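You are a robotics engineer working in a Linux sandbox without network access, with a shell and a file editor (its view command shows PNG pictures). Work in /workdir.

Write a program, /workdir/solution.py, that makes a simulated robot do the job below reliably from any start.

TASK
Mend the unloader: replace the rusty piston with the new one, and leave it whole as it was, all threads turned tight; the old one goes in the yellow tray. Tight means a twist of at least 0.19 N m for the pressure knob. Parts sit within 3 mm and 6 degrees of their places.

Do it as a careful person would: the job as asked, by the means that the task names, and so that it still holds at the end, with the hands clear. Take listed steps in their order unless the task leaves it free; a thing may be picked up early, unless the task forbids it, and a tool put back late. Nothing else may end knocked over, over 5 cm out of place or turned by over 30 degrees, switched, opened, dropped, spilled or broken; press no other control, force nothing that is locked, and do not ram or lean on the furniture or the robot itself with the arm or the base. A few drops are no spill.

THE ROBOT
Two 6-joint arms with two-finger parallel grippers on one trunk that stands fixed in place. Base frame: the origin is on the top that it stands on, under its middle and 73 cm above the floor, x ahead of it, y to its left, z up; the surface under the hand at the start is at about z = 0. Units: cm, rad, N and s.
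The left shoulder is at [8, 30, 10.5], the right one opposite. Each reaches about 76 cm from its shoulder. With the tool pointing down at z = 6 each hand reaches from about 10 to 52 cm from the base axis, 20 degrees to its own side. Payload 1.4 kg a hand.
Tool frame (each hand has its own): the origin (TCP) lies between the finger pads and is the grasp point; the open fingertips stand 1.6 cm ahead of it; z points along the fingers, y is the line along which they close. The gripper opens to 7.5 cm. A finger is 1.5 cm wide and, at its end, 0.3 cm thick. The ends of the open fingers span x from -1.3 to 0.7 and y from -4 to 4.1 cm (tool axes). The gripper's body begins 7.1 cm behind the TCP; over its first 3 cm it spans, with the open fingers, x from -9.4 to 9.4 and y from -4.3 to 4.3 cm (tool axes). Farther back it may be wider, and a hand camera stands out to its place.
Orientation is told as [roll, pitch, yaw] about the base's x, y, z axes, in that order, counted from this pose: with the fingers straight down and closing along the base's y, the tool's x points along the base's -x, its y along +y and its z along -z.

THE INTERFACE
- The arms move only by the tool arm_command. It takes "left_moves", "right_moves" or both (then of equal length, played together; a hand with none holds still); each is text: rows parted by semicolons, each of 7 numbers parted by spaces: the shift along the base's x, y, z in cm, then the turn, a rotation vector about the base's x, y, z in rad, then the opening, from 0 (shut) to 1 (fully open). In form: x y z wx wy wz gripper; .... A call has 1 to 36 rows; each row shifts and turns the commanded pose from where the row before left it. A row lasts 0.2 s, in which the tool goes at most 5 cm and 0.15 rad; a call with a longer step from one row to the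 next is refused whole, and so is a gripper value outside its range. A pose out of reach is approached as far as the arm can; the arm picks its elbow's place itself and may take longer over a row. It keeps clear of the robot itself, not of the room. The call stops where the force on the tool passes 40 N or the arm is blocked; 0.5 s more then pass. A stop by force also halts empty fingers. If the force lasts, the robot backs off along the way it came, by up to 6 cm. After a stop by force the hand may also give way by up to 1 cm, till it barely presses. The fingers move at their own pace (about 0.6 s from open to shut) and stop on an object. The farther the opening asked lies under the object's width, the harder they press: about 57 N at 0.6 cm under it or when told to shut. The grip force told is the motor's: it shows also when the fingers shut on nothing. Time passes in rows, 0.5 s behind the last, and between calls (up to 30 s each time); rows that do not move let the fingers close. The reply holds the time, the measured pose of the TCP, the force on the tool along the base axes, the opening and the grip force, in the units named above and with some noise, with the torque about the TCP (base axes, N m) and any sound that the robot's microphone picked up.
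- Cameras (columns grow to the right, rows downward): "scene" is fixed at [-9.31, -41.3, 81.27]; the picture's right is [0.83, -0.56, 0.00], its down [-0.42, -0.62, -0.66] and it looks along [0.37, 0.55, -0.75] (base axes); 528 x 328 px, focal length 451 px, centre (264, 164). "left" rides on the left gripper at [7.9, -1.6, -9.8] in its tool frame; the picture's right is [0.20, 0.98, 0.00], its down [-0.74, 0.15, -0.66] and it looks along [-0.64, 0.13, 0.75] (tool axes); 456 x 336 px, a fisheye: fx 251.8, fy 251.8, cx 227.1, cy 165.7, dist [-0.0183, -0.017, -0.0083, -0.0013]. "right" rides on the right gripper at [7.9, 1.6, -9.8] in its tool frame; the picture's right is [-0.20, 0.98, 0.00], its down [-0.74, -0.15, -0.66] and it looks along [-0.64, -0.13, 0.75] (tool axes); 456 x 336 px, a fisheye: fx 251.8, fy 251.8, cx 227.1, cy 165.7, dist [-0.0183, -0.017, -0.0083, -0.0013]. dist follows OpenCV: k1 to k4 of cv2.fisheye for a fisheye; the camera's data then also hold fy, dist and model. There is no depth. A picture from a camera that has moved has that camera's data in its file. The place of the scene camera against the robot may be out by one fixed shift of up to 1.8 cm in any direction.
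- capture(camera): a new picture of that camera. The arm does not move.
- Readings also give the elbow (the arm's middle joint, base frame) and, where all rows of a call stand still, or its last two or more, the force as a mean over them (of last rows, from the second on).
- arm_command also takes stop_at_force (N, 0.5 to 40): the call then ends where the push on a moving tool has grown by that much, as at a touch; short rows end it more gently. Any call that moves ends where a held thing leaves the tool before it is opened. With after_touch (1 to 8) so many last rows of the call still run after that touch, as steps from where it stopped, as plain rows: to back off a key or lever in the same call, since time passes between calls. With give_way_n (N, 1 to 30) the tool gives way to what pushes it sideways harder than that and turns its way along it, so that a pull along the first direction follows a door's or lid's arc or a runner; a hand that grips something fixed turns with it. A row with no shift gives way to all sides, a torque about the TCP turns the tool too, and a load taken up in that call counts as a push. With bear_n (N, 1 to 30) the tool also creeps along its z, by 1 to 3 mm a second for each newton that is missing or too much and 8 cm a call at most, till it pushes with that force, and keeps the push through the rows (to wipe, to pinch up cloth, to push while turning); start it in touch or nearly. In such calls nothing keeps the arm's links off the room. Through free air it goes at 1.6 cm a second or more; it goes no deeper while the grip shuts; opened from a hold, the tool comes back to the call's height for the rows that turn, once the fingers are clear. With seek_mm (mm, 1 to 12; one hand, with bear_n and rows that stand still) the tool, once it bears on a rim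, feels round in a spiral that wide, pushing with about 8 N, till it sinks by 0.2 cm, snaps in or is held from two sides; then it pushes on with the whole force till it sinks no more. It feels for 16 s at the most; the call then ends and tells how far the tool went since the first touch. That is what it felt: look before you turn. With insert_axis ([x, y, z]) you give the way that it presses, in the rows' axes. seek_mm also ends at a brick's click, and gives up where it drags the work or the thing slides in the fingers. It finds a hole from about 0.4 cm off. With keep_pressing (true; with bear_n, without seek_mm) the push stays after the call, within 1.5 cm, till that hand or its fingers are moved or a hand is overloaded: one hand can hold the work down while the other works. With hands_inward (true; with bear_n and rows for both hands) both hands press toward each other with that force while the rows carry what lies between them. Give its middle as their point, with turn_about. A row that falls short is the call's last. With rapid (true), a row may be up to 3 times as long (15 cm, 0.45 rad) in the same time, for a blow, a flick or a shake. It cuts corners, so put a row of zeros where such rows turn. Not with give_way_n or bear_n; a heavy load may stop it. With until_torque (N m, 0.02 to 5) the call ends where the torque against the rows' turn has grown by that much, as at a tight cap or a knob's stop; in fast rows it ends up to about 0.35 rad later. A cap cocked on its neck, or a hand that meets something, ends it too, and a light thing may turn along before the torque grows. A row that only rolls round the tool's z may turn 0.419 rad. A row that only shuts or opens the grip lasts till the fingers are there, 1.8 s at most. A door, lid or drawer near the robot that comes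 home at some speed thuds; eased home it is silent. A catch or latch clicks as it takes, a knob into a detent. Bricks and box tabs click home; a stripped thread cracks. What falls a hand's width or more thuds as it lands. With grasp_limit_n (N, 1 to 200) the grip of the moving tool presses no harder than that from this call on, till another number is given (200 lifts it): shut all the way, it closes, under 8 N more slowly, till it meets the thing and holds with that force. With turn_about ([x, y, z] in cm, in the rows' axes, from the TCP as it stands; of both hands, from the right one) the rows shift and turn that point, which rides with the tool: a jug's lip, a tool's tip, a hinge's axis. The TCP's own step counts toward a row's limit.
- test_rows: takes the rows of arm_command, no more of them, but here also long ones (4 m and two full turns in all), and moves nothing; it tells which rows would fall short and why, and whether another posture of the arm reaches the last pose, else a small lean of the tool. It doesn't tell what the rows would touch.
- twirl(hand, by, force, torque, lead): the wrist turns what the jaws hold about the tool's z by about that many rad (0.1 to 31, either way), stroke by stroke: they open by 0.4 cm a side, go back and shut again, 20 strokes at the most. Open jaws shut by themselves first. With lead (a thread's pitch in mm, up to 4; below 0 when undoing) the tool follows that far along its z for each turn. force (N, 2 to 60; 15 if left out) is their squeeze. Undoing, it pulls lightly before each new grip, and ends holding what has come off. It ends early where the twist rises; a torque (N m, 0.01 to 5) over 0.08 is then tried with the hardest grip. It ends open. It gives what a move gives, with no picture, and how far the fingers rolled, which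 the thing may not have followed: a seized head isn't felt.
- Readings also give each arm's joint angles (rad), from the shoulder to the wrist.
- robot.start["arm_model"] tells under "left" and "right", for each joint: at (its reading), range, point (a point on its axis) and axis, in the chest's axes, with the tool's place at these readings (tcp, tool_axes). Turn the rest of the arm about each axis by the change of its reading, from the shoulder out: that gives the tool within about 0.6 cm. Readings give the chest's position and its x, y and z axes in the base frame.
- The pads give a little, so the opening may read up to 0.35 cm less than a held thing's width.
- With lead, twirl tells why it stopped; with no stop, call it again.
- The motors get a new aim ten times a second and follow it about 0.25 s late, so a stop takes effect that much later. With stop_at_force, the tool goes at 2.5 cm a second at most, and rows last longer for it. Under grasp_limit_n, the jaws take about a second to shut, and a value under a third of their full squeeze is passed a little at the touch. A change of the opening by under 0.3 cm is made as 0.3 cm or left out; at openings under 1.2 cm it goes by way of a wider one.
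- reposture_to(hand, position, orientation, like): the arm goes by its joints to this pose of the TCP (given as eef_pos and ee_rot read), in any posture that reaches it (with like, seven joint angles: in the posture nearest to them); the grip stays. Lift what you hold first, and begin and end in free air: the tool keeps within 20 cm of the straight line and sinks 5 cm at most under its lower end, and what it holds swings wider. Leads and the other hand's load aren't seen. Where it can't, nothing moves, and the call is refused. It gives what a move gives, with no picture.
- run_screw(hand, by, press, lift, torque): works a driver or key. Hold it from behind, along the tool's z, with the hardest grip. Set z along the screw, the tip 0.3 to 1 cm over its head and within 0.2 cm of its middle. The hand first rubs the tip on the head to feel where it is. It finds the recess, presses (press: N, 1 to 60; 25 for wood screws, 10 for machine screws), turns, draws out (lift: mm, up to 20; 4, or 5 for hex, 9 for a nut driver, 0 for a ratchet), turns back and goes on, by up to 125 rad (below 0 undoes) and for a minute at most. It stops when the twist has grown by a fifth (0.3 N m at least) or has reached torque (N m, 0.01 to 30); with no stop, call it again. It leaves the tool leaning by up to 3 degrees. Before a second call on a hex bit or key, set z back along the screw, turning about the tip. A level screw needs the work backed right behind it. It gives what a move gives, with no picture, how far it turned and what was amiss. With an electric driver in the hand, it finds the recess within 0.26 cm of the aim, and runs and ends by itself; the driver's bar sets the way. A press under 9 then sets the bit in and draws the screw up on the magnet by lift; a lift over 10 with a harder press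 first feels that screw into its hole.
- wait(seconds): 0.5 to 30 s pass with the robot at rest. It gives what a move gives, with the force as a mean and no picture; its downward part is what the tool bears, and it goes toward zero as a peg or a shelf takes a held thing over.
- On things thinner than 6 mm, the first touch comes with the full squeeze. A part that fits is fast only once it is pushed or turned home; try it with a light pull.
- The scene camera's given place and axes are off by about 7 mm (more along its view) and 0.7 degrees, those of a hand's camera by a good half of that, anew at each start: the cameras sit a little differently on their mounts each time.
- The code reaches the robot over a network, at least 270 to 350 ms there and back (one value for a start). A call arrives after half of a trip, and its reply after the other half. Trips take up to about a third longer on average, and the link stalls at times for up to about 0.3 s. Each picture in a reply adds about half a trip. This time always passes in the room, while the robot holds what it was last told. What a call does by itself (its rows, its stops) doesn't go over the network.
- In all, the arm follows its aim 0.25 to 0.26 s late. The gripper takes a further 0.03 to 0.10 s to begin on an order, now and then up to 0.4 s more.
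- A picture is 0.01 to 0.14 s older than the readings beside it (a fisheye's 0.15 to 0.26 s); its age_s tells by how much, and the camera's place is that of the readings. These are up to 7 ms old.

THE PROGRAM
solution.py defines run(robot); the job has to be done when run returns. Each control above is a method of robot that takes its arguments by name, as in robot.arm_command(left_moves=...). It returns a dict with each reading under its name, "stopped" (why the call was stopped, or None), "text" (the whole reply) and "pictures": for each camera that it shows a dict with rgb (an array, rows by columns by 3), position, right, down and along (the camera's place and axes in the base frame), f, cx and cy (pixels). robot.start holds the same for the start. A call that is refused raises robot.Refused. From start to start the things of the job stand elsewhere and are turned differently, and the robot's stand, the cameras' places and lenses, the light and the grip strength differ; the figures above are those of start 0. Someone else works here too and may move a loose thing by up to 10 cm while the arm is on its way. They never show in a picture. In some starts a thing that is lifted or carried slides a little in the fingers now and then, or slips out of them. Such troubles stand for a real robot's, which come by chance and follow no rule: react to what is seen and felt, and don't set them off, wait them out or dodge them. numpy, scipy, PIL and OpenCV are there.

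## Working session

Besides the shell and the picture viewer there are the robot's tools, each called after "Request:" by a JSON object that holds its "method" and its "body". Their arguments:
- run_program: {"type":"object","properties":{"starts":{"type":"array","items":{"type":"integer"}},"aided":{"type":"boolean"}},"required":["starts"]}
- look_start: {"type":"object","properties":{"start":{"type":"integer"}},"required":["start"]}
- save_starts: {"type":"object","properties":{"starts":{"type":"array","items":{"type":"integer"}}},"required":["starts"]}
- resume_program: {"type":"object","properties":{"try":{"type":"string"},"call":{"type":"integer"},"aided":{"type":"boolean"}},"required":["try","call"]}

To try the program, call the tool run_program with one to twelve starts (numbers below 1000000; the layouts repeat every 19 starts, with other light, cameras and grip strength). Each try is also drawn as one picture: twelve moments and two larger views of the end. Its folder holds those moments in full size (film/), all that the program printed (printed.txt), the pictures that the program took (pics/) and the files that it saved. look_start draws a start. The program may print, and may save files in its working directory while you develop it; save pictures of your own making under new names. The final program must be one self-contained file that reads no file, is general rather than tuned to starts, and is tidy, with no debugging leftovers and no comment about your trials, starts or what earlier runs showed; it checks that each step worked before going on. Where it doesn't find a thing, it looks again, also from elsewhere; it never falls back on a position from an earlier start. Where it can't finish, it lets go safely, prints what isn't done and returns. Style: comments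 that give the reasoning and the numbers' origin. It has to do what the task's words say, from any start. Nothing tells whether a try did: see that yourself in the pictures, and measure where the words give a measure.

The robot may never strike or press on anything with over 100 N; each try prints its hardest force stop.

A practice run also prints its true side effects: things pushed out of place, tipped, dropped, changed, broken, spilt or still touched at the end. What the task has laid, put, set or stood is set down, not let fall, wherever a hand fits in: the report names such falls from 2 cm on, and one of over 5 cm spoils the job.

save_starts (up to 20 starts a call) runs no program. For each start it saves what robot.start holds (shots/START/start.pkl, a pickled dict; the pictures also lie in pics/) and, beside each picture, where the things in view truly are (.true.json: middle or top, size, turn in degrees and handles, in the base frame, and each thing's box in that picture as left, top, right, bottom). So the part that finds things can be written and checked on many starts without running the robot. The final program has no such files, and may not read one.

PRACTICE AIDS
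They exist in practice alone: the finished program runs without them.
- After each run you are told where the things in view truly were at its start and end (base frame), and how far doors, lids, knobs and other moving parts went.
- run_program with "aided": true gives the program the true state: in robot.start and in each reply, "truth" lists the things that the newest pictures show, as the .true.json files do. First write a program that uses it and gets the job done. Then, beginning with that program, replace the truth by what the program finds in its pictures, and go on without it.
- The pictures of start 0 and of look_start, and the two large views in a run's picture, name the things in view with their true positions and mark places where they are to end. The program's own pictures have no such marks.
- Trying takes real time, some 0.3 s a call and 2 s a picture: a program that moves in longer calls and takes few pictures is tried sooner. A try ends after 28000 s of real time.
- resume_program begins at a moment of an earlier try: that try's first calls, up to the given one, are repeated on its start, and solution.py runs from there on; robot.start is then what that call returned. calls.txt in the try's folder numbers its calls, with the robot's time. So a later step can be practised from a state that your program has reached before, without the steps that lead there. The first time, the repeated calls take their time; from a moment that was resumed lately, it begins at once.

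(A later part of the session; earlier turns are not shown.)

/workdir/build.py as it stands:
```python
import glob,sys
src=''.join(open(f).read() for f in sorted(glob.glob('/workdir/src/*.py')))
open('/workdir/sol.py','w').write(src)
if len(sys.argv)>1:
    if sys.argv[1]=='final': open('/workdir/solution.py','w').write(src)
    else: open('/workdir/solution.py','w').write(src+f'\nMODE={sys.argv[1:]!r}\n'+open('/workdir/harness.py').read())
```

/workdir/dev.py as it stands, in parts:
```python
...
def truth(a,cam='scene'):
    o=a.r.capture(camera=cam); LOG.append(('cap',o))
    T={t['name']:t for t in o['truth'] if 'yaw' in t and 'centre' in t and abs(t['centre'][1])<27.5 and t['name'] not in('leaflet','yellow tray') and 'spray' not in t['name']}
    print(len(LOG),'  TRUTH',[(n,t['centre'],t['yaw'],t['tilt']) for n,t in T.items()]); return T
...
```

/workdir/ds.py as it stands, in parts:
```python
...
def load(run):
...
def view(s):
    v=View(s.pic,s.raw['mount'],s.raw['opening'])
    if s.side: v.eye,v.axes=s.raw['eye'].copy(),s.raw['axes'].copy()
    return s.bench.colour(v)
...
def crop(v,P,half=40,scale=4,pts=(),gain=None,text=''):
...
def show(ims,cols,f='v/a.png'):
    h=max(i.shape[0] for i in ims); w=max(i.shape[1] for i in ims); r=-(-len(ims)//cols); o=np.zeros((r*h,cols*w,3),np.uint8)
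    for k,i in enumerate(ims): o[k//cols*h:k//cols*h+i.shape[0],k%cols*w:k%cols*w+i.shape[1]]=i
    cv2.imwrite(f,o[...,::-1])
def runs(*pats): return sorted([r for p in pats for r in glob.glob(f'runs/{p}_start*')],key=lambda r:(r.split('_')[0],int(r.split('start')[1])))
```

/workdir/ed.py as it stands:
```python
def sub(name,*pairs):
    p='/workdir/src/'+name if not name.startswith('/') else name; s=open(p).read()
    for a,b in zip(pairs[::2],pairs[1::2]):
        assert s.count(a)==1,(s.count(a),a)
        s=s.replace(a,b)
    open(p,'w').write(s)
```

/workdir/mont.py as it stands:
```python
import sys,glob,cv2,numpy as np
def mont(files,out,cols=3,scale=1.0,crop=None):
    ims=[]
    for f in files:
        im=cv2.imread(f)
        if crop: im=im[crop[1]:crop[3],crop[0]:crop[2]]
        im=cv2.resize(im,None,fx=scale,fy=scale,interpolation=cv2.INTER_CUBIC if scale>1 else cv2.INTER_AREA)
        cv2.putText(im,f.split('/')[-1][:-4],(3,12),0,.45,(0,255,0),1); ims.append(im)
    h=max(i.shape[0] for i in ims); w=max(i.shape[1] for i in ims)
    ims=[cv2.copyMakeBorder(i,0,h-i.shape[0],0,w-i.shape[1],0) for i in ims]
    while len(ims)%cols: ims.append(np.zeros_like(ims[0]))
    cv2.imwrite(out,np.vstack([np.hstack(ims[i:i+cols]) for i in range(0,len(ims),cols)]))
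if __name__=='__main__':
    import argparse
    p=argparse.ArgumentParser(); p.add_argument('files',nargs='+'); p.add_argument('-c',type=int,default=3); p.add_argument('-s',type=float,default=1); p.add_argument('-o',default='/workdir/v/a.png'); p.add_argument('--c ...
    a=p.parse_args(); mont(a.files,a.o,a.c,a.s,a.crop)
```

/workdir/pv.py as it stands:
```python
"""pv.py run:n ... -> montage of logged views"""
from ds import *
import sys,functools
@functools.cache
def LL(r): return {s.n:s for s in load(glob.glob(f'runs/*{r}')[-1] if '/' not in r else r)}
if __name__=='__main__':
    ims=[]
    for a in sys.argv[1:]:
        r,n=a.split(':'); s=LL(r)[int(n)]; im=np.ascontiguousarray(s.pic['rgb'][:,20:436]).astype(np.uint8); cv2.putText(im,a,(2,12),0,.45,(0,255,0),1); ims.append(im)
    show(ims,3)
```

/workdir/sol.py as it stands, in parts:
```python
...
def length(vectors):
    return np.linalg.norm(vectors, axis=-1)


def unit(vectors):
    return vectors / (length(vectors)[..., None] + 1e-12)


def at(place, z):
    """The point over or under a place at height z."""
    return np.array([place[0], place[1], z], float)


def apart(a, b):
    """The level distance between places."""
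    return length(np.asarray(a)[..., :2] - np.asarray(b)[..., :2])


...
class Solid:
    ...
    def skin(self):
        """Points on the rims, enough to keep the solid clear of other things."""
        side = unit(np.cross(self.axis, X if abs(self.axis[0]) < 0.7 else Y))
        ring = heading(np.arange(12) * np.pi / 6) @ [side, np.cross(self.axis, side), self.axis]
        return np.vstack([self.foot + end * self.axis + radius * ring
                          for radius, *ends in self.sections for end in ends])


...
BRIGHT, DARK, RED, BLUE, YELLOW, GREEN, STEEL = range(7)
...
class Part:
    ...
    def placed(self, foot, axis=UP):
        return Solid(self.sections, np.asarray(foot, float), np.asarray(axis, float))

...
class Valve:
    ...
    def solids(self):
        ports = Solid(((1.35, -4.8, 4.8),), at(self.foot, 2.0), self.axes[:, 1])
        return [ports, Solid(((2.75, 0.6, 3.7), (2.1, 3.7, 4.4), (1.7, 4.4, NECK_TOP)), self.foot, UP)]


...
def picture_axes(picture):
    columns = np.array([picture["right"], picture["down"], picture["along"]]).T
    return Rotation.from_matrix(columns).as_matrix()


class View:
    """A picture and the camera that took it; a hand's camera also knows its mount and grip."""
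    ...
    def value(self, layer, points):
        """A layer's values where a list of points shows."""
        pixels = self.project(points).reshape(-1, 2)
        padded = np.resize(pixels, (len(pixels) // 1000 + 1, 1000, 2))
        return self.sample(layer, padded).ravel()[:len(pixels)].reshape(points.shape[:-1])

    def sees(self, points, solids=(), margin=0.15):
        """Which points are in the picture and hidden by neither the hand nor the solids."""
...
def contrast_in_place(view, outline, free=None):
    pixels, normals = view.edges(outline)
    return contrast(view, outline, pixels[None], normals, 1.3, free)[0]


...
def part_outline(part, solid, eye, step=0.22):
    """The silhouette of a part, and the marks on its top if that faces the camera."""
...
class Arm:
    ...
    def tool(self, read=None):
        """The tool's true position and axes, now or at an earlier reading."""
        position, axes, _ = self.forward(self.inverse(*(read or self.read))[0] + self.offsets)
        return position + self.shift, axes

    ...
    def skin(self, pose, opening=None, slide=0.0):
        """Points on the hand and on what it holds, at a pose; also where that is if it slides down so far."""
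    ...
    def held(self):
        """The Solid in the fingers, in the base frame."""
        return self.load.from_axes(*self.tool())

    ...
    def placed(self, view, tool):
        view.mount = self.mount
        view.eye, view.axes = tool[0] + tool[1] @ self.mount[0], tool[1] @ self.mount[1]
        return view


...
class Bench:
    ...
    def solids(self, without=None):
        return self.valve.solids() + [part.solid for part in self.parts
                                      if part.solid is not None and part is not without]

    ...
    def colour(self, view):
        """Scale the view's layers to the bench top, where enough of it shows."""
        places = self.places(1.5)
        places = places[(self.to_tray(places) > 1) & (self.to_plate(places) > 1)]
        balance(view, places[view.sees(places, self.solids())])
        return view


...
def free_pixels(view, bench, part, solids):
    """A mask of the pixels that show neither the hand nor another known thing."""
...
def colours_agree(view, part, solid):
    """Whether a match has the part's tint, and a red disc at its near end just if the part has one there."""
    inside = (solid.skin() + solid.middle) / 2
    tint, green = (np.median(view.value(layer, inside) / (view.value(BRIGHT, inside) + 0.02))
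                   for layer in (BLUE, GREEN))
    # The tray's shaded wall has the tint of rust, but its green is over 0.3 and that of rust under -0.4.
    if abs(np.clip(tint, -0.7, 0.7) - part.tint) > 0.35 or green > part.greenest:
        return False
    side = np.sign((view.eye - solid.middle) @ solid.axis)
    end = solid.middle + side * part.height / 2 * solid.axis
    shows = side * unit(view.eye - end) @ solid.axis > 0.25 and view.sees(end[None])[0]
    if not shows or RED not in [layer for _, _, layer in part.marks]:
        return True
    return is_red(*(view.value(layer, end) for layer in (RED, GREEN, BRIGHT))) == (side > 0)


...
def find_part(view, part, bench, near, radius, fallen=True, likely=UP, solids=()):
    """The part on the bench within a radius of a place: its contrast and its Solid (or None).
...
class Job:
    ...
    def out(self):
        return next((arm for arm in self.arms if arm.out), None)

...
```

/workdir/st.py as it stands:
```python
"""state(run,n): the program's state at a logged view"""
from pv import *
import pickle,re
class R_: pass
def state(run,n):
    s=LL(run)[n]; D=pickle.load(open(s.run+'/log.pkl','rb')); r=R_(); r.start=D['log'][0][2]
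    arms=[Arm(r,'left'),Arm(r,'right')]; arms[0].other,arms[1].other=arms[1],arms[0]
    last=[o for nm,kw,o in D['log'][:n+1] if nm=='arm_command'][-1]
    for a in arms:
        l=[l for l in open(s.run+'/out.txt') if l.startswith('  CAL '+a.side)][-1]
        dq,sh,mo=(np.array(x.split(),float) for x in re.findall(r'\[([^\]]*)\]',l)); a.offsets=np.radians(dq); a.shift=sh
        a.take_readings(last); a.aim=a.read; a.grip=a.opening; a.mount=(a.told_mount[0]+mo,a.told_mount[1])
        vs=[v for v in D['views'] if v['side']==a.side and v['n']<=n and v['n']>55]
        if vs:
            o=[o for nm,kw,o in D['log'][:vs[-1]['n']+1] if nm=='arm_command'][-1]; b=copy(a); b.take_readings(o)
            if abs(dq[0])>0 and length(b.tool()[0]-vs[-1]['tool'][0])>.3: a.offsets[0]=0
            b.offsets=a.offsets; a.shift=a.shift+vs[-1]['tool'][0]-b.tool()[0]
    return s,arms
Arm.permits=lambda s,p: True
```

Request:
{"method": "run_program", "body": {"starts": [338,332], "aided": true}}

```text
start 338: the program ran to its end; ended at 585 s after 357 calls; force stops 0; side effects: none; picture: runs/053_start338/film.png
truly, at the start (base frame, cm): new piston middle [16.4, 16.7, 2.2], turned 120.0 degrees; pressure knob middle [24.5, -3.0, 7.4], turned -90.0 degrees; scrap top [23.7, -20.6, 0.4], turned -68.0 degrees; green spray tip middle [32.3, 26.5, 2.1], turned -90.0 degrees; red spray tip middle [27.9, 26.5, 2.1], turned -90.0 degrees; nozzle cone middle [25.5, -33.0, 3.4], turned -90.0 degrees; black spray tip middle [23.5, 26.5, 2.1], turned -90.0 degrees; rotor middle [28.5, -41.0, 1.9], turned -90.0 degrees; leaflet middle [52.9, 46.5, 13.3], turned -90.0 degrees; yellow tray middle [23.7, -20.6, 1.1], turned -68.0 degrees; control panel middle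 [27.0, 46.5, 2.3], turned -90.0 degrees; leaflet middle [50.5, -7.3, 13.3], turned -91.0 degrees; gauze filter middle [19.5, -41.0, 1.3], turned -90.0 degrees; leaflet middle [52.9, -52.0, 13.3], turned -90.0 degrees; nozzle inlet body middle [25.5, -52.0, 2.2], turned -90.0 degrees; hour meter middle [13.5, 34.0, 1.3], turned -102.0 degrees
truly, at the end (base frame, cm): new piston middle [24.5, -3.0, 5.2], turned 99.0 degrees; pressure knob middle [24.5, -3.0, 7.4], turned 92.0 degrees; rusty piston middle [24.2, -20.8, 2.6], turned -23.0 degrees; scrap top [23.7, -20.6, 0.4], turned -68.0 degrees; nozzle cone middle [25.5, -33.0, 3.4], turned -90.0 degrees; black spray tip middle [23.5, 26.5, 2.1], turned -90.0 degrees; red spray tip middle [27.9, 26.5, 2.1], turned -90.0 degrees; hour meter middle [13.5, 34.0, 1.3], turned -102.0 degrees; gauze filter middle [19.5, -41.0, 1.3], turned -90.0 degrees; rotor middle [28.5, -41.0, 1.9], turned -90.0 degrees; green spray tip middle [32.3, 26.5, 2.1], turned -90.0 degrees; yellow tray middle [23.7, -20.6, 1.1], turned -68.0 degrees; control panel middle [27.0, 46.5, 2.3], turned -90.0 degrees; nozzle inlet body middle [25.5, -52.0, 2.2], turned -90.0 degrees; leaflet middle [52.9, 46.5, 13.3], turned -90.0 degrees; leaflet middle [52.9, -52.0, 13.3], turned -90.0 degrees
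['Done: the new piston is in the valve and the rusty one in the tray.', 'END', 'cpu 32 t 584.6 calls 357']

start 332: the program ran to its end; ended at 572 s after 348 calls; force stops 0; side effects: none; picture: runs/053_start332/film.png
truly, at the start (base frame, cm): new piston middle [30.1, 21.5, 2.2], turned -157.0 degrees; pressure knob middle [29.5, 7.0, 7.4], turned -90.0 degrees; scrap top [19.4, -1.7, 0.4], turned -155.0 degrees; rotor middle [33.5, -31.0, 1.9], turned -90.0 degrees; black spray tip middle [28.5, 36.5, 2.1], turned -90.0 degrees; red spray tip middle [32.9, 36.5, 2.1], turned -90.0 degrees; white spray tip middle [24.1, 36.5, 2.1], turned -90.0 degrees; green spray tip middle [37.3, 36.5, 2.1], turned -90.0 degrees; nozzle cone middle [30.5, -23.0, 3.4], turned -90.0 degrees; yellow spray tip middle [19.7, 36.5, 2.1], turned -90.0 degrees; nozzle inlet body middle [30.5, -42.0, 2.2], turned -90.0 degrees; gauze filter middle [24.5, -31.0, 1.3], turned -90.0 degrees; leaflet middle [57.9, -42.0, 13.3], turned -90.0 degrees; hour meter middle [18.5, 44.0, 1.3], turned -102.0 degrees; pressure gauge middle [18.3, 52.0, 1.4], turned -65.0 degrees; control panel middle [32.0, 56.5, 2.3], turned -90.0 degrees
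truly, at the end (base frame, cm): pressure knob middle [29.5, 7.0, 7.4], turned 178.0 degrees; rusty piston middle [19.4, -2.0, 2.6], turned -122.0 degrees; scrap top [19.4, -1.7, 0.4], turned -155.0 degrees; yellow spray tip middle [19.7, 36.5, 2.1], turned -90.0 degrees; white spray tip middle [24.1, 36.5, 2.1], turned -90.0 degrees; gauze filter middle [24.5, -31.0, 1.3], turned -90.0 degrees; black spray tip middle [28.5, 36.5, 2.1], turned -90.0 degrees; red spray tip middle [32.9, 36.5, 2.1], turned -90.0 degrees; hour meter middle [18.5, 44.0, 1.3], turned -102.0 degrees; nozzle cone middle [30.5, -23.0, 3.4], turned -90.0 degrees; rotor middle [33.5, -31.0, 1.9], turned -90.0 degrees; nozzle inlet body middle [30.5, -42.0, 2.2], turned -90.0 degrees; green spray tip middle [37.3, 36.5, 2.1], turned -90.0 degrees; pressure gauge middle [18.3, 52.0, 1.4], turned -65.0 degrees; control panel middle [32.0, 56.5, 2.3], turned -90.0 degrees; soap knob middle [18.8, 58.9, 0.9], turned -130.0 degrees
['Done: the new piston is in the valve and the rusty one in the tray.', 'END', 'cpu 35 t 572.3 calls 348']
```

```bash
cd /workdir && cp final_050.py solution.py && cat ds.py && cat runs/052_start338/pics/312_right.json && grep -E "CAL|BENCH" runs/053_start338/out.txt runs/053_start332/out.txt; ls runs/052_start332/pics/*.png | xargs -n1 basename | tr '\n' ' '
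```

```text
"""dataset of logged views"""
import pickle,glob,numpy as np,cv2
import sol
from sol import *
np.set_printoptions(suppress=True,precision=2,linewidth=200)
NAMES={'knob':'pressure knob','spring':'blue spring','guide':'piston guide','rusty piston':'rusty piston','new piston':'new piston'}
class S: pass
def steps(run):
    out=[]
    for l in open(run+'/out.txt'):
        if l.startswith('> '):
            w=l.split(); out.append((int(w[-2][1:]),' '.join(w[1:-2])))
    return out
def load(run):
    D=pickle.load(open(run+'/log.pkl','rb')); st=steps(run); out=[]
    lastb=[v['bench'] for v in D['views'] if v['bench']][-1]
    for v in D['views']:
        name,kw,o=D['log'][v['n']]; s=S(); s.run=run; s.n=v['n']; s.side=v['side']; s.raw=v
        s.step=[x for n,x in st if n<v['n'] and x.split()[0] in('take','take_from_valve','take_from_bench','park','scrap','insert','survey','set_down','recover')][-1]
        s.pic=o['pictures'][v['side'] or 'scene']; s.tool=v['tool']; s.load=v['load'] and Solid(*v['load'])
        s.parts={p.name:p for p in make_parts()}
        for n,pl,so in v['parts']: s.parts[n].place=pl; s.parts[n].solid=so and s.parts[n].placed(*so)
        b=v['bench'] or lastb; s.bench=Bench(Valve(*b['valve']),list(s.parts.values())); s.bench.tray=b['tray'] and Tray(*b['tray']); s.bench.leaflet=Edge(*b['leaflet'])
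        s.truth={}
        if o.get('truth') is not None:
            off=s.bench.valve.foot-D['valve']
            for t in o['truth']:
                for k,n in NAMES.items():
                    if t['name']==n: s.truth[k]=(np.array(t['centre'])+off,t['tilt'],t)
        out.append(s)
    return out
def view(s):
    v=View(s.pic,s.raw['mount'],s.raw['opening'])
    if s.side: v.eye,v.axes=s.raw['eye'].copy(),s.raw['axes'].copy()
    return s.bench.colour(v)
def held(s): p,a=s.tool; return Solid(s.load.sections,p+a@s.load.foot,a@s.load.axis)
def crop(v,P,half=40,scale=4,pts=(),gain=None,text=''):
    u=np.round(v.project(np.array(P,float))).astype(int); M=np.float32([[scale,0,-(u[0]-half)*scale+(scale-1)/2],[0,scale,-(u[1]-half)*scale+(scale-1)/2]])
    im=v.rgb if gain is None else v.rgb*gain
    im=np.ascontiguousarray(np.clip(cv2.warpAffine(im,M,(2*half*scale,)*2,flags=cv2.INTER_CUBIC),0,255).astype(np.uint8))
    for col,Q in zip([(0,255,0),(255,0,255),(0,255,255)],pts):
        for q in v.project(Q):
            x,y=(M@[q[0],q[1],1]).round().astype(int)
            if 0<=x<im.shape[1] and 0<=y<im.shape[0]: im[y,x]=col; im[y,min(x+1,im.shape[1]-1)]=col
    if text: cv2.putText(im,text,(2,12),0,.4,(255,255,0),1)
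    return im
def show(ims,cols,f='v/a.png'):
    h=max(i.shape[0] for i in ims); w=max(i.shape[1] for i in ims); r=-(-len(ims)//cols); o=np.zeros((r*h,cols*w,3),np.uint8)
    for k,i in enumerate(ims): o[k//cols*h:k//cols*h+i.shape[0],k%cols*w:k%cols*w+i.shape[1]]=i
    cv2.imwrite(f,o[...,::-1])
def runs(*pats): return sorted([r for p in pats for r in glob.glob(f'runs/{p}_start*')],key=lambda r:(r.split('_')[0],int(r.split('start')[1])))
{"position": [6.76, -1.3, 21.21], "right": [0.2238, 0.9693, -0.1023], "down": [0.9625, -0.2033, 0.1793], "along": [0.153, -0.1386, -0.9784], "f": 251.8, "cx": 227.1, "cy": 165.7, "fy": 251.8, "dist": [-0.0183, -0.017, -0.0083, -0.0013], "model": "fisheye", "age_s": 0.236}runs/053_start338/out.txt:  CAL right 6 of 6 dq [ 2.16  0.28  0.04  1.11 -0.93 -3.1 ] shift [ 3.59 -1.23  0.02] mount [ 0.34  0.19 -0.17]
runs/053_start338/out.txt:  CAL left 6 of 6 dq [ 1.03  0.21  0.09 -0.72  3.2   2.56] shift [-0.23  0.46 -0.04] mount [-0.38 -0.06  0.06]
runs/053_start338/out.txt:  BENCH valve [24.54 -2.43  0.  ] -0.0 main right leaflet [41.54 -2.43  0.  ] [ 1.   -0.03  0.  ] tray (array([ 24.  , -20.31,   0.  ]), 108)
runs/053_start332/out.txt:  CAL left 6 of 6 dq [ 1.67  0.1   0.03 -0.36  0.36 -0.16] shift [-0.03 -2.55 -0.03] mount [-0.14  0.33  0.53]
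runs/053_start332/out.txt:  CAL right 6 of 6 dq [ 0.24  0.31 -0.08  1.82  0.76 -2.24] shift [ 0.86  0.48 -0.28] mount [ 0.16 -0.11 -0.11]
runs/053_start332/out.txt:  BENCH valve [29.62  7.13  0.  ] -0.01 main left leaflet [38.02  7.13  0.  ] [0.99 0.15 0.  ] tray (array([19.6 , -2.01,  0.  ]), 24)
000_left.png 000_right.png 000_scene.png 001_scene.png 004_scene.png 008_left.png 011_left.png 015_left.png 019_left.png 023_left.png 026_left.png 033_right.png 036_right.png 040_right.png 044_right.png 048_right.png 051_right.png 056_left.png 104_left.png 113_left.png 123_left.png 126_left.png 130_left.png 135_left.png 143_left.png 153_left.png 157_left.png 160_left.png 163_left.png 172_left.png 180_left.png 184_left.png 191_left.png 195_left.png 199_left.png 207_left.png 211_left.png 213_left.png 215_left.png 219_left.png 222_left.png 225_left.png 230_left.png 248_left.png 251_left.png 253_left.png 255_left.png 260_left.png 263_left.png 265_left.png 267_left.png 285_left.png 288_left.png 291_left.png 293_left.png 296_left.png 299_left.png 301_left.png 303_left.png 315_left.png 318_left.png 322_left.png 326_left.png 329_left.png 332_left.png 336_left.png 338_left.png 341_left.png 345_left.png 347_left.png 349_left.png 354_left.png 415_left.png 
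```

```bash
cd /workdir && cat > t96.py <<'E'
from st import *
import json
def unaided(run,ref,name,n_ref=100):
    n_ref=min(k for k in LL(ref) if k>n_ref)
    s,arms=state(ref,n_ref); side=name.split('_')[1]; a=[a for a in arms if a.side==side][0]
    pic=json.load(open(f'runs/{run}/pics/{name}.json')); pic['rgb']=cv2.imread(f'runs/{run}/pics/{name}.png')[...,::-1]
    axes=picture_axes(pic)@a.told_mount[1].T; pos=np.array(pic['position'])-axes@a.told_mount[0]
    a.read=(pos,axes); a.mount=[v for v in LL(ref).values() if v.side==side][-1].raw['mount']
    v=a.placed(View(pic,a.mount,7.1),a.tool()); b=s.bench
    for p in s.parts.values(): p.solid=None
    for k in ('spring','guide','new piston'): s.parts[k].solid=s.parts[k].placed(at(b.valve.foot,s.parts[k].seat))
    return b.colour(v),b,s.parts
if __name__=='__main__':
    ims=[]
    for name in '308 312 317 324 327 342 344 347'.split():
        v,b,P=unaided('052_start338','053_start338',name+'_right'); k=P['knob']
        sc,so=find_part(v,k,b,np.array([9.,-3,0]),6.)
        solid=so or k.placed([8.5,-3.3,0])
        free=free_pixels(v,b,k,()); o=part_outline(k,solid,v.eye)
        print(name,round(sc,2),so and (so.middle,so.tilt),'nomask',round(contrast_in_place(v,o),2),'col',colours_agree(v,k,solid))
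        v.rgb=v.rgb*(.5+.5*free[...,None]); ims.append(crop(v,solid.middle,70,2,[o.points],text=name))
    show(ims,4)
E
python t96.py
```

```text
308 0.88 (array([ 8.02, -3.14,  3.09]), np.float64(0.0003501927746623572)) nomask 0.78 col True
312 0.55 None nomask -0.01 col False
317 0.55 None nomask 0.24 col False
324 0.78 (array([ 8.08, -3.09,  2.96]), np.float64(0.0002093769406411305)) nomask 0.7 col True
327 0.8 (array([ 7.77, -3.29,  2.75]), np.float64(2.404519724801014e-05)) nomask 0.79 col False
342 0.98 (array([ 7.89, -3.26,  3.  ]), np.float64(7.727883707941174e-05)) nomask 0.97 col False
344 0.89 (array([ 7.8 , -3.27,  2.83]), np.float64(0.00011634556904480466)) nomask 0.88 col False
347 0.55 None nomask -0.11 col False
```

View /workdir/v/a.png

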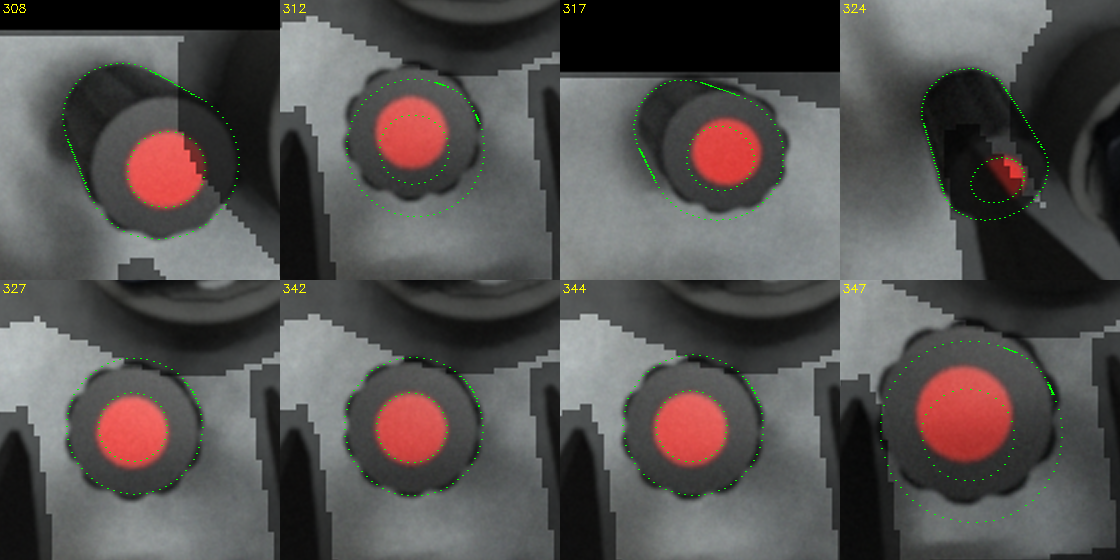

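```bash
cd /workdir; Q=runs/052_start332/pics; python mont.py $Q/{123,315,318,322,326,329,332,336,338,341,345,347}_left.png -c 4 -s 0.7; cat t86.py; cat t24.py | head -30
```

```text
# every logged resight of a bench part: new find_part vs truth
from ds import *
import re,collections,pickle,sys
from multiprocessing import Pool
HH={'new piston':2.2,'rusty piston':2.2,'spring':1.6,'guide':1.05,'knob':3.}
def job(r):
    R=[]
    try: D={s.n:s for s in load(r)}
    except Exception: return R
    for l in open(r+'/out.txt'):
        m=re.match(r'  PART (.*) #(\d+) (\[.*?\]) .*believed (\d+)',l)
        if not m or int(m[2]) not in D: continue
        s=D[int(m[2])]; name=m[1]; p=s.parts[name]
        if name not in s.truth or p.solid is None or not s.side: continue
        c,t,_=s.truth[name]
        if apart(c,p.solid.middle)>2: continue
        sc,so=find_part(view(s),p,s.bench,at(p.solid.middle,0),2.0 if p.solid.tilt<.1 else 3.5,likely=p.solid.axis)
        R.append((name,t,round(np.degrees(p.solid.tilt)),so and round(np.degrees(so.tilt)),sc,so and c-so.foot-HH[name]*so.axis,np.array(m[3][1:-1].split(),float),int(m[4]),r[5:],s.n))
    return R
if __name__=='__main__':
    with Pool(2,maxtasksperchild=1) as p: R=[x for r in p.map(job,[r for r in runs('032','035','036','037','039','041','042','045') if not r.endswith(('210','212'))],1) for x in r]
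    pickle.dump(R,open('res.pkl','wb'))
    G=collections.defaultdict(list)
    for x in R: G[x[0],0 if x[0]=='spring' and x[1]>170 else round(x[1]/30)*30].append(x)
    def ok(x,b): return abs(b-x[1])<20 or x[0]=='spring' and abs(180-b-x[1])<20
    for k in sorted(G):
        v=G[k]; none=[x for x in v if x[3] is None]; bad=[x for x in v if x[3] is not None and not ok(x,x[3])]; gd=[x for x in v if x[3] is not None and ok(x,x[3])]
        print(k,len(v),'none',len(none),'wrong',len(bad),'(was',sum(not ok(x,x[7]) for x in v),') rms new',np.sqrt(np.mean([x[5]**2 for x in gd],0)) if gd else '','old',np.sqrt(np.mean([x[6]**2 for x in gd],0)) if gd else '')
        for x in bad[:6]: print('      ',x[1:4],round(x[4],2),x[8:])
from ds import *
import sys,time,pickle
HH={'new piston':2.2,'rusty piston':2.2,'spring':1.6,'guide':1.05,'knob':3.}
name=sys.argv[1]; R=[]; t0=time.time()
for r in runs(*sys.argv[2].split(',')):
    D=[s for s in load(r) if s.side and s.parts[name].place in('bench','tray')]
    D=[s for s in D if s.step!='survey'][::int(sys.argv[3])]
    for s in D:
        v=view(s); p=s.parts[name]; ex=[held(s)] if s.load else []
        free=free_pixels(v,s.bench,p,ex); M=matches(v,p,s.bench,v.eye,40,[(0,0)],free)
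        c=s.truth[name][0] if name in s.truth else p.solid.foot
        true=[m for m in M if apart(m[1].foot,c)<1.2]; false=[m for m in M if apart(m[1].foot,c)>2.5]
        o=part_outline(p,p.placed(at(c,0)),v.eye); vis=cv2.remap(free,np.float32(v.project(o.points))[None],None,0).mean()
        R.append((r,s.n,length(c-v.eye),vis,true[0][0] if true else 0,false[0][0] if false else 0,false[0][1].foot if false else None))
pickle.dump(R,open(f'v/r_{name[:3]}.pkl','wb'))
A=np.array([x[2:6] for x in R]); print(name,len(R),'s/view',round((time.time()-t0)/len(R),2))
for lo,hi in((0,19),(19,24),(24,30),(30,40)):
    k=(A[:,0]>lo)&(A[:,0]<hi)&(A[:,1]>.8)
    if k.any(): print('  dist',lo,hi,k.sum(),'true pct0/10/50',np.percentile(A[k,2],[0,10,50]))
print('  false pct50/90/100',np.percentile(A[:,3],[50,90,100]))
```

View /workdir/v/a.png

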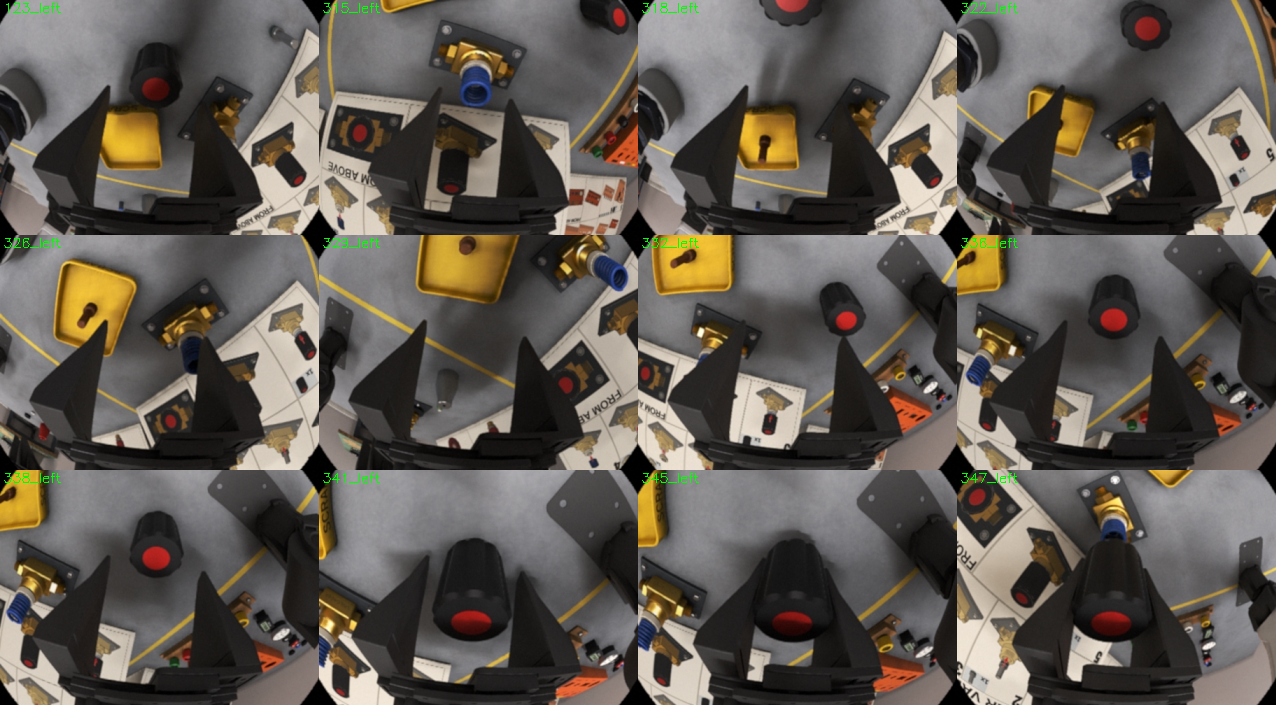

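```bash
cd /workdir && cp sol.py sol_050.py && python - <<'E'
from ed import sub
sub('50_bench.py','''    inside = (solid.skin() + solid.middle) / 2
    tint, green''','''    has_disc = RED in [layer for _, _, layer in part.marks]
    # Halfway out to the skin is safely inside the outline, but from above a disc would cover all of that.
    inside = solid.middle + (0.85 if has_disc else 0.5) * (solid.skin() - solid.middle)
    tint, green''','''    if not shows or RED not in [layer for _, _, layer in part.marks]:
''','''    if not (shows and has_disc):
''')
E
python build.py && python t96.py && cat > t97.py <<'E'
# knob search in logged views, old vs new colour gate
from ds import *
import sol_050, sol, pickle
from multiprocessing import Pool
new=sol.colours_agree
def job(r):
    R=[]
    try: D=[s for s in load(r) if s.side and s.parts['knob'].place=='bench']
    except Exception: return R
    rng=np.random.default_rng(1)
    odd=[s for s in D if s.parts['knob'].solid is None or s.parts['knob'].solid.tilt>.1]
    pick=[D[i] for i in rng.permutation(len(D))[:5]]+[odd[i] for i in rng.permutation(len(odd))[:6]]
    for s in pick:
        v=view(s); p=s.parts['knob']; ex=[held(s)] if s.load else []
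        c=s.truth['knob'][0] if 'knob' in s.truth else None; out=[]
        memo={}; m0=sol.matches
        def cached(view_,part,bench,near,radius,att,free):
            k=att[0][0]
            if k not in memo: memo[k]=list(m0(view_,part,bench,near,radius,att,free))
            return memo[k]
        sol.matches=cached
        for g in (sol_050.colours_agree,new):
            sol.colours_agree=g
            sc,so=find_part(v,p,s.bench,at(v.eye,0),20.,solids=ex)
            out.append((round(float(sc),2),None if so is None else 'true' if c is not None and apart(so.middle,c)<1.5 else 'false',so and round(np.degrees(so.tilt))))
        sol.matches=m0
        R.append((r[5:],s.n,c is not None and s.truth['knob'][1],*out))
    return R
if __name__=='__main__':
    with Pool(2,maxtasksperchild=1) as p: R=[x for r in p.map(job,[r for r in runs('047','048','049','051')],1) for x in r]
    pickle.dump(R,open('res.pkl','wb'))
    import collections
    print(len(R),collections.Counter((x[3][1],x[4][1]) for x in R))
    for x in R:
        if x[3][1:]!=x[4][1:] or x[4][1]=='false': print(x)
E
time timeout 570 python t97.py
```

```text
308 0.88 (array([ 8.02, -3.14,  3.09]), np.float64(0.0003501927746623572)) nomask 0.78 col True
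312 0.96 (array([ 7.96, -3.29,  3.02]), np.float64(0.00012854851420228446)) nomask 0.96 col True
317 0.95 (array([ 8.29, -3.04,  2.96]), np.float64(0.0003687731812504195)) nomask 0.95 col True
324 0.78 (array([ 8.08, -3.09,  2.96]), np.float64(0.0002093769406411305)) nomask 0.7 col True
327 0.96 (array([ 7.92, -3.3 ,  3.05]), np.float64(0.00034340711884990404)) nomask 0.96 col True
342 0.98 (array([ 7.92, -3.29,  3.02]), np.float64(0.0004420831895050967)) nomask 0.96 col True
344 0.96 (array([ 7.89, -3.28,  3.07]), np.float64(0.00036369769870618586)) nomask 0.96 col True
347 0.94 (array([ 8.  , -3.31,  3.  ]), np.float64(0.00015463745001187656)) nomask 0.93 col True
Still running in the background as job /tmp/bash_jobs.1000/9f19c3486a09 (pid 17072).
```

```bash
cd /workdir && cat > t98.py <<'E'
# tint at the true pose against the viewing angle, for two sampling depths
from ds import *
import pickle,collections
R=[]
for r in runs('042','047','048','049','051'):
    try: D=[s for s in load(r) if s.side]
    except Exception: continue
    for s in D:
        v=None
        for name in ('knob','spring','guide'):
            p=s.parts[name]
            if p.place!='bench' or p.solid is None or name not in s.truth or apart(s.truth[name][0],p.solid.middle)>.4: continue
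            if abs(np.degrees(p.solid.tilt)-s.truth[name][1])>15 and name!='spring': continue
            if length(p.solid.middle-s.raw['eye'])>28: continue
            v=v or view(s); so=p.solid
            if not v.sees(so.skin(),s.bench.solids(without=p)+([held(s)] if s.load else [])).all(): continue
            ang=np.degrees(np.arccos(abs(unit(v.eye-so.middle)@so.axis))); t=[]
            for k in (.5,.85):
                q=so.middle+k*(so.skin()-so.middle)
                tint,green=(np.median(v.value(l,q)/(v.value(BRIGHT,q)+.02)) for l in (BLUE,GREEN))
                t.append(not(abs(np.clip(tint,-.7,.7)-p.tint)>.35 or green>p.greenest))
            R.append((name,ang,*t,r,s.n))
for name in ('knob','spring','guide'):
    for lo,hi in ((0,8),(8,15),(15,25),(25,45),(45,91)):
        x=[a for a in R if a[0]==name and lo<=a[1]<hi]
        print(name,lo,hi,len(x),'pass .5:',sum(a[2] for a in x),'pass .85:',sum(a[3] for a in x),[(a[4][5:],a[5]) for a in x if a[2] and not a[3]][:4])
E
time timeout 570 python t98.py; cat /tmp/bash_jobs.1000/9f19c3486a09/stdout | tail -n +9;  cat /tmp/bash_jobs.1000/9f19c3486a09/stderr
```

```text
knob 0 8 0 pass .5: 0 pass .85: 0 []
knob 8 15 2 pass .5: 1 pass .85: 2 []
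knob 15 25 52 pass .5: 32 pass .85: 52 []
knob 25 45 896 pass .5: 893 pass .85: 896 []
knob 45 91 110 pass .5: 108 pass .85: 108 []
spring 0 8 0 pass .5: 0 pass .85: 0 []
spring 8 15 2 pass .5: 1 pass .85: 2 []
spring 15 25 118 pass .5: 118 pass .85: 118 []
spring 25 45 691 pass .5: 691 pass .85: 691 []
spring 45 91 134 pass .5: 134 pass .85: 134 []
guide 0 8 10 pass .5: 10 pass .85: 10 []
guide 8 15 16 pass .5: 16 pass .85: 16 []
guide 15 25 141 pass .5: 141 pass .85: 141 []
guide 25 45 470 pass .5: 470 pass .85: 470 []
guide 45 91 73 pass .5: 71 pass .85: 71 []

real	9m30.014s
user	18m11.123s
sys	0m2.790s
real	0m37.826s
user	0m35.336s
sys	0m1.803s
```

```bash
cd /workdir && python - <<'E'
from ed import sub
sub('50_bench.py','''    has_disc = RED in [layer for _, _, layer in part.marks]
    # Halfway out to the skin is safely inside the outline, but from above a disc would cover all of that.
    inside = solid.middle + (0.85 if has_disc else 0.5) * (solid.skin() - solid.middle)
''','''    # Halfway out to the skin is safely inside the outline, but from above a disc or a bore would cover that.
    inside = solid.middle + (0.85 if part.marks else 0.5) * (solid.skin() - solid.middle)
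''','''    if not (shows and has_disc):
''','''    if not shows or RED not in [layer for _, _, layer in part.marks]:
''')
E
python build.py && diff sol.py sol_050.py; cat > t97.py <<'E'
# search in logged views, old vs new colour gate
import os; os.environ['OMP_NUM_THREADS']='1'; os.environ['OPENBLAS_NUM_THREADS']='1'
from ds import *
import sol_050, sol, pickle,sys
cv2.setNumThreads(1)
from multiprocessing import Pool
new=sol.colours_agree
def job(r):
    R=[]
    try: A=[s for s in load(r) if s.side and s.step!='survey']
    except Exception: return R
    rng=np.random.default_rng(1)
    for name in ('knob','spring','guide'):
        D=[s for s in A if s.parts[name].place=='bench']
        odd=[s for s in D if s.parts[name].solid is None or s.parts[name].solid.tilt>.1]
        pick=[D[i] for i in rng.permutation(len(D))[:2]]+[odd[i] for i in rng.permutation(len(odd))[:4]]
        for s in pick:
            v=view(s); p=s.parts[name]; ex=[held(s)] if s.load else []
            c=s.truth[name][0] if name in s.truth else None; out=[]
            memo={}; m0=sol.matches
            def cached(view_,part,bench,near,radius,att,free):
                k=att[0][0]
                if k not in memo: memo[k]=list(m0(view_,part,bench,near,radius,att,free))
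                return memo[k]
            sol.matches=cached
            for g in (sol_050.colours_agree,new):
                sol.colours_agree=g
                sc,so=find_part(v,p,s.bench,at(v.eye,0),22.,solids=ex)
                out.append((round(float(sc),2),None if so is None else 'true' if c is not None and apart(so.middle,c)<1.5 else 'false',so and round(np.degrees(so.tilt))))
            sol.matches=m0
            R.append((name,r[5:],s.n,c is not None and s.truth[name][1],*out))
    return R
if __name__=='__main__':
    R=[]
    with Pool(2,maxtasksperchild=1) as p:
        for r in p.imap_unordered(job,[r for r in runs('047','048','049','051')],1):
            R+=r; pickle.dump(R,open('res.pkl','wb'))
    print('done',len(R))
E
python t97.py > o1.txt 2>&1; cat o1.txt
```

```text
1182,1183c1182
<     # Halfway out to the skin is safely inside the outline, but from above a disc or a bore would cover that.
<     inside = solid.middle + (0.85 if part.marks else 0.5) * (solid.skin() - solid.middle)
---
>     inside = (solid.skin() + solid.middle) / 2
Still running in the background as job /tmp/bash_jobs.1000/8da99190a9cf (pid 17208).
```

```bash
cd /workdir; cat o1.txt; cat > t99.py <<'E'
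import pickle,collections
R=pickle.load(open('res.pkl','rb')); print(len(R),len({x[1] for x in R}),'runs')
for n in ('knob','spring','guide'): print(n,dict(collections.Counter((x[4][1],x[5][1]) for x in R if x[0]==n)))
for x in R:
    if x[4][1:]!=x[5][1:]: print(x)
E
python t99.py
```

```text
337 38 runs
knob {(None, None): 48, ('true', 'true'): 54, ('false', 'false'): 2, ('false', None): 1, (None, 'true'): 2}
spring {(None, None): 46, ('true', 'true'): 46, ('false', 'false'): 7}
guide {('true', 'true'): 78, (None, None): 53}
('knob', '048_start231', 94, 0, (0.55, 'false', 90), (0.55, None, None))
('knob', '048_start237', 315, 0, (0.55, None, None), (0.92, 'true', 0))
('knob', '049_start240', 413, 0, (0.55, None, None), (0.68, 'true', 0))
```

```bash
cd /workdir && sleep 330; cat o1.txt; python t99.py; python - <<'E'
import pickle
R=pickle.load(open('/workdir/res.pkl','rb'))
for x in R:
    if x[5][1]=='false': print(x)
E
```

```text
done 424
424 48 runs
knob {(None, None): 58, ('true', 'true'): 68, ('false', 'false'): 2, ('false', None): 1, (None, 'true'): 2}
spring {(None, None): 60, ('true', 'true'): 55, ('false', 'false'): 7, (None, 'true'): 1}
guide {('true', 'true'): 100, (None, None): 70}
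('knob', '048_start231', 94, 0, (0.55, 'false', 90), (0.55, None, None))
('knob', '048_start237', 315, 0, (0.55, None, None), (0.92, 'true', 0))
('knob', '049_start240', 413, 0, (0.55, None, None), (0.68, 'true', 0))
('spring', '051_start318', 273, 0, (0.45, None, None), (0.77, 'true', 0))
('spring', '051_start318', 270, 0, (0.56, 'true', 90), (0.99, 'true', 0))
('knob', '047_start217', 246, 0, (0.7, 'false', 180), (0.7, 'false', 180))
('knob', '047_start223', 313, 90, (0.71, 'false', 90), (0.71, 'false', 90))
('spring', '047_start223', 265, 0, (0.51, 'false', 90), (0.51, 'false', 90))
('spring', '048_start227', 112, 0, (0.49, 'false', 90), (0.49, 'false', 90))
('spring', '048_start228', 111, 0, (0.52, 'false', 90), (0.52, 'false', 90))
('spring', '048_start234', 133, 0, (0.54, 'false', 90), (0.54, 'false', 90))
('spring', '048_start237', 115, 0, (0.46, 'false', 90), (0.46, 'false', 90))
('spring', '049_start245', 161, 0, (0.47, 'false', 90), (0.47, 'false', 90))
('spring', '049_start247', 482, 0, (0.45, 'false', 90), (0.45, 'false', 90))
```

```bash
cd /workdir && python build.py final && awk 'length > 120' solution.py | wc -l && python -c "import solution" && cp solution.py final_054.py
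```

```text
0
```

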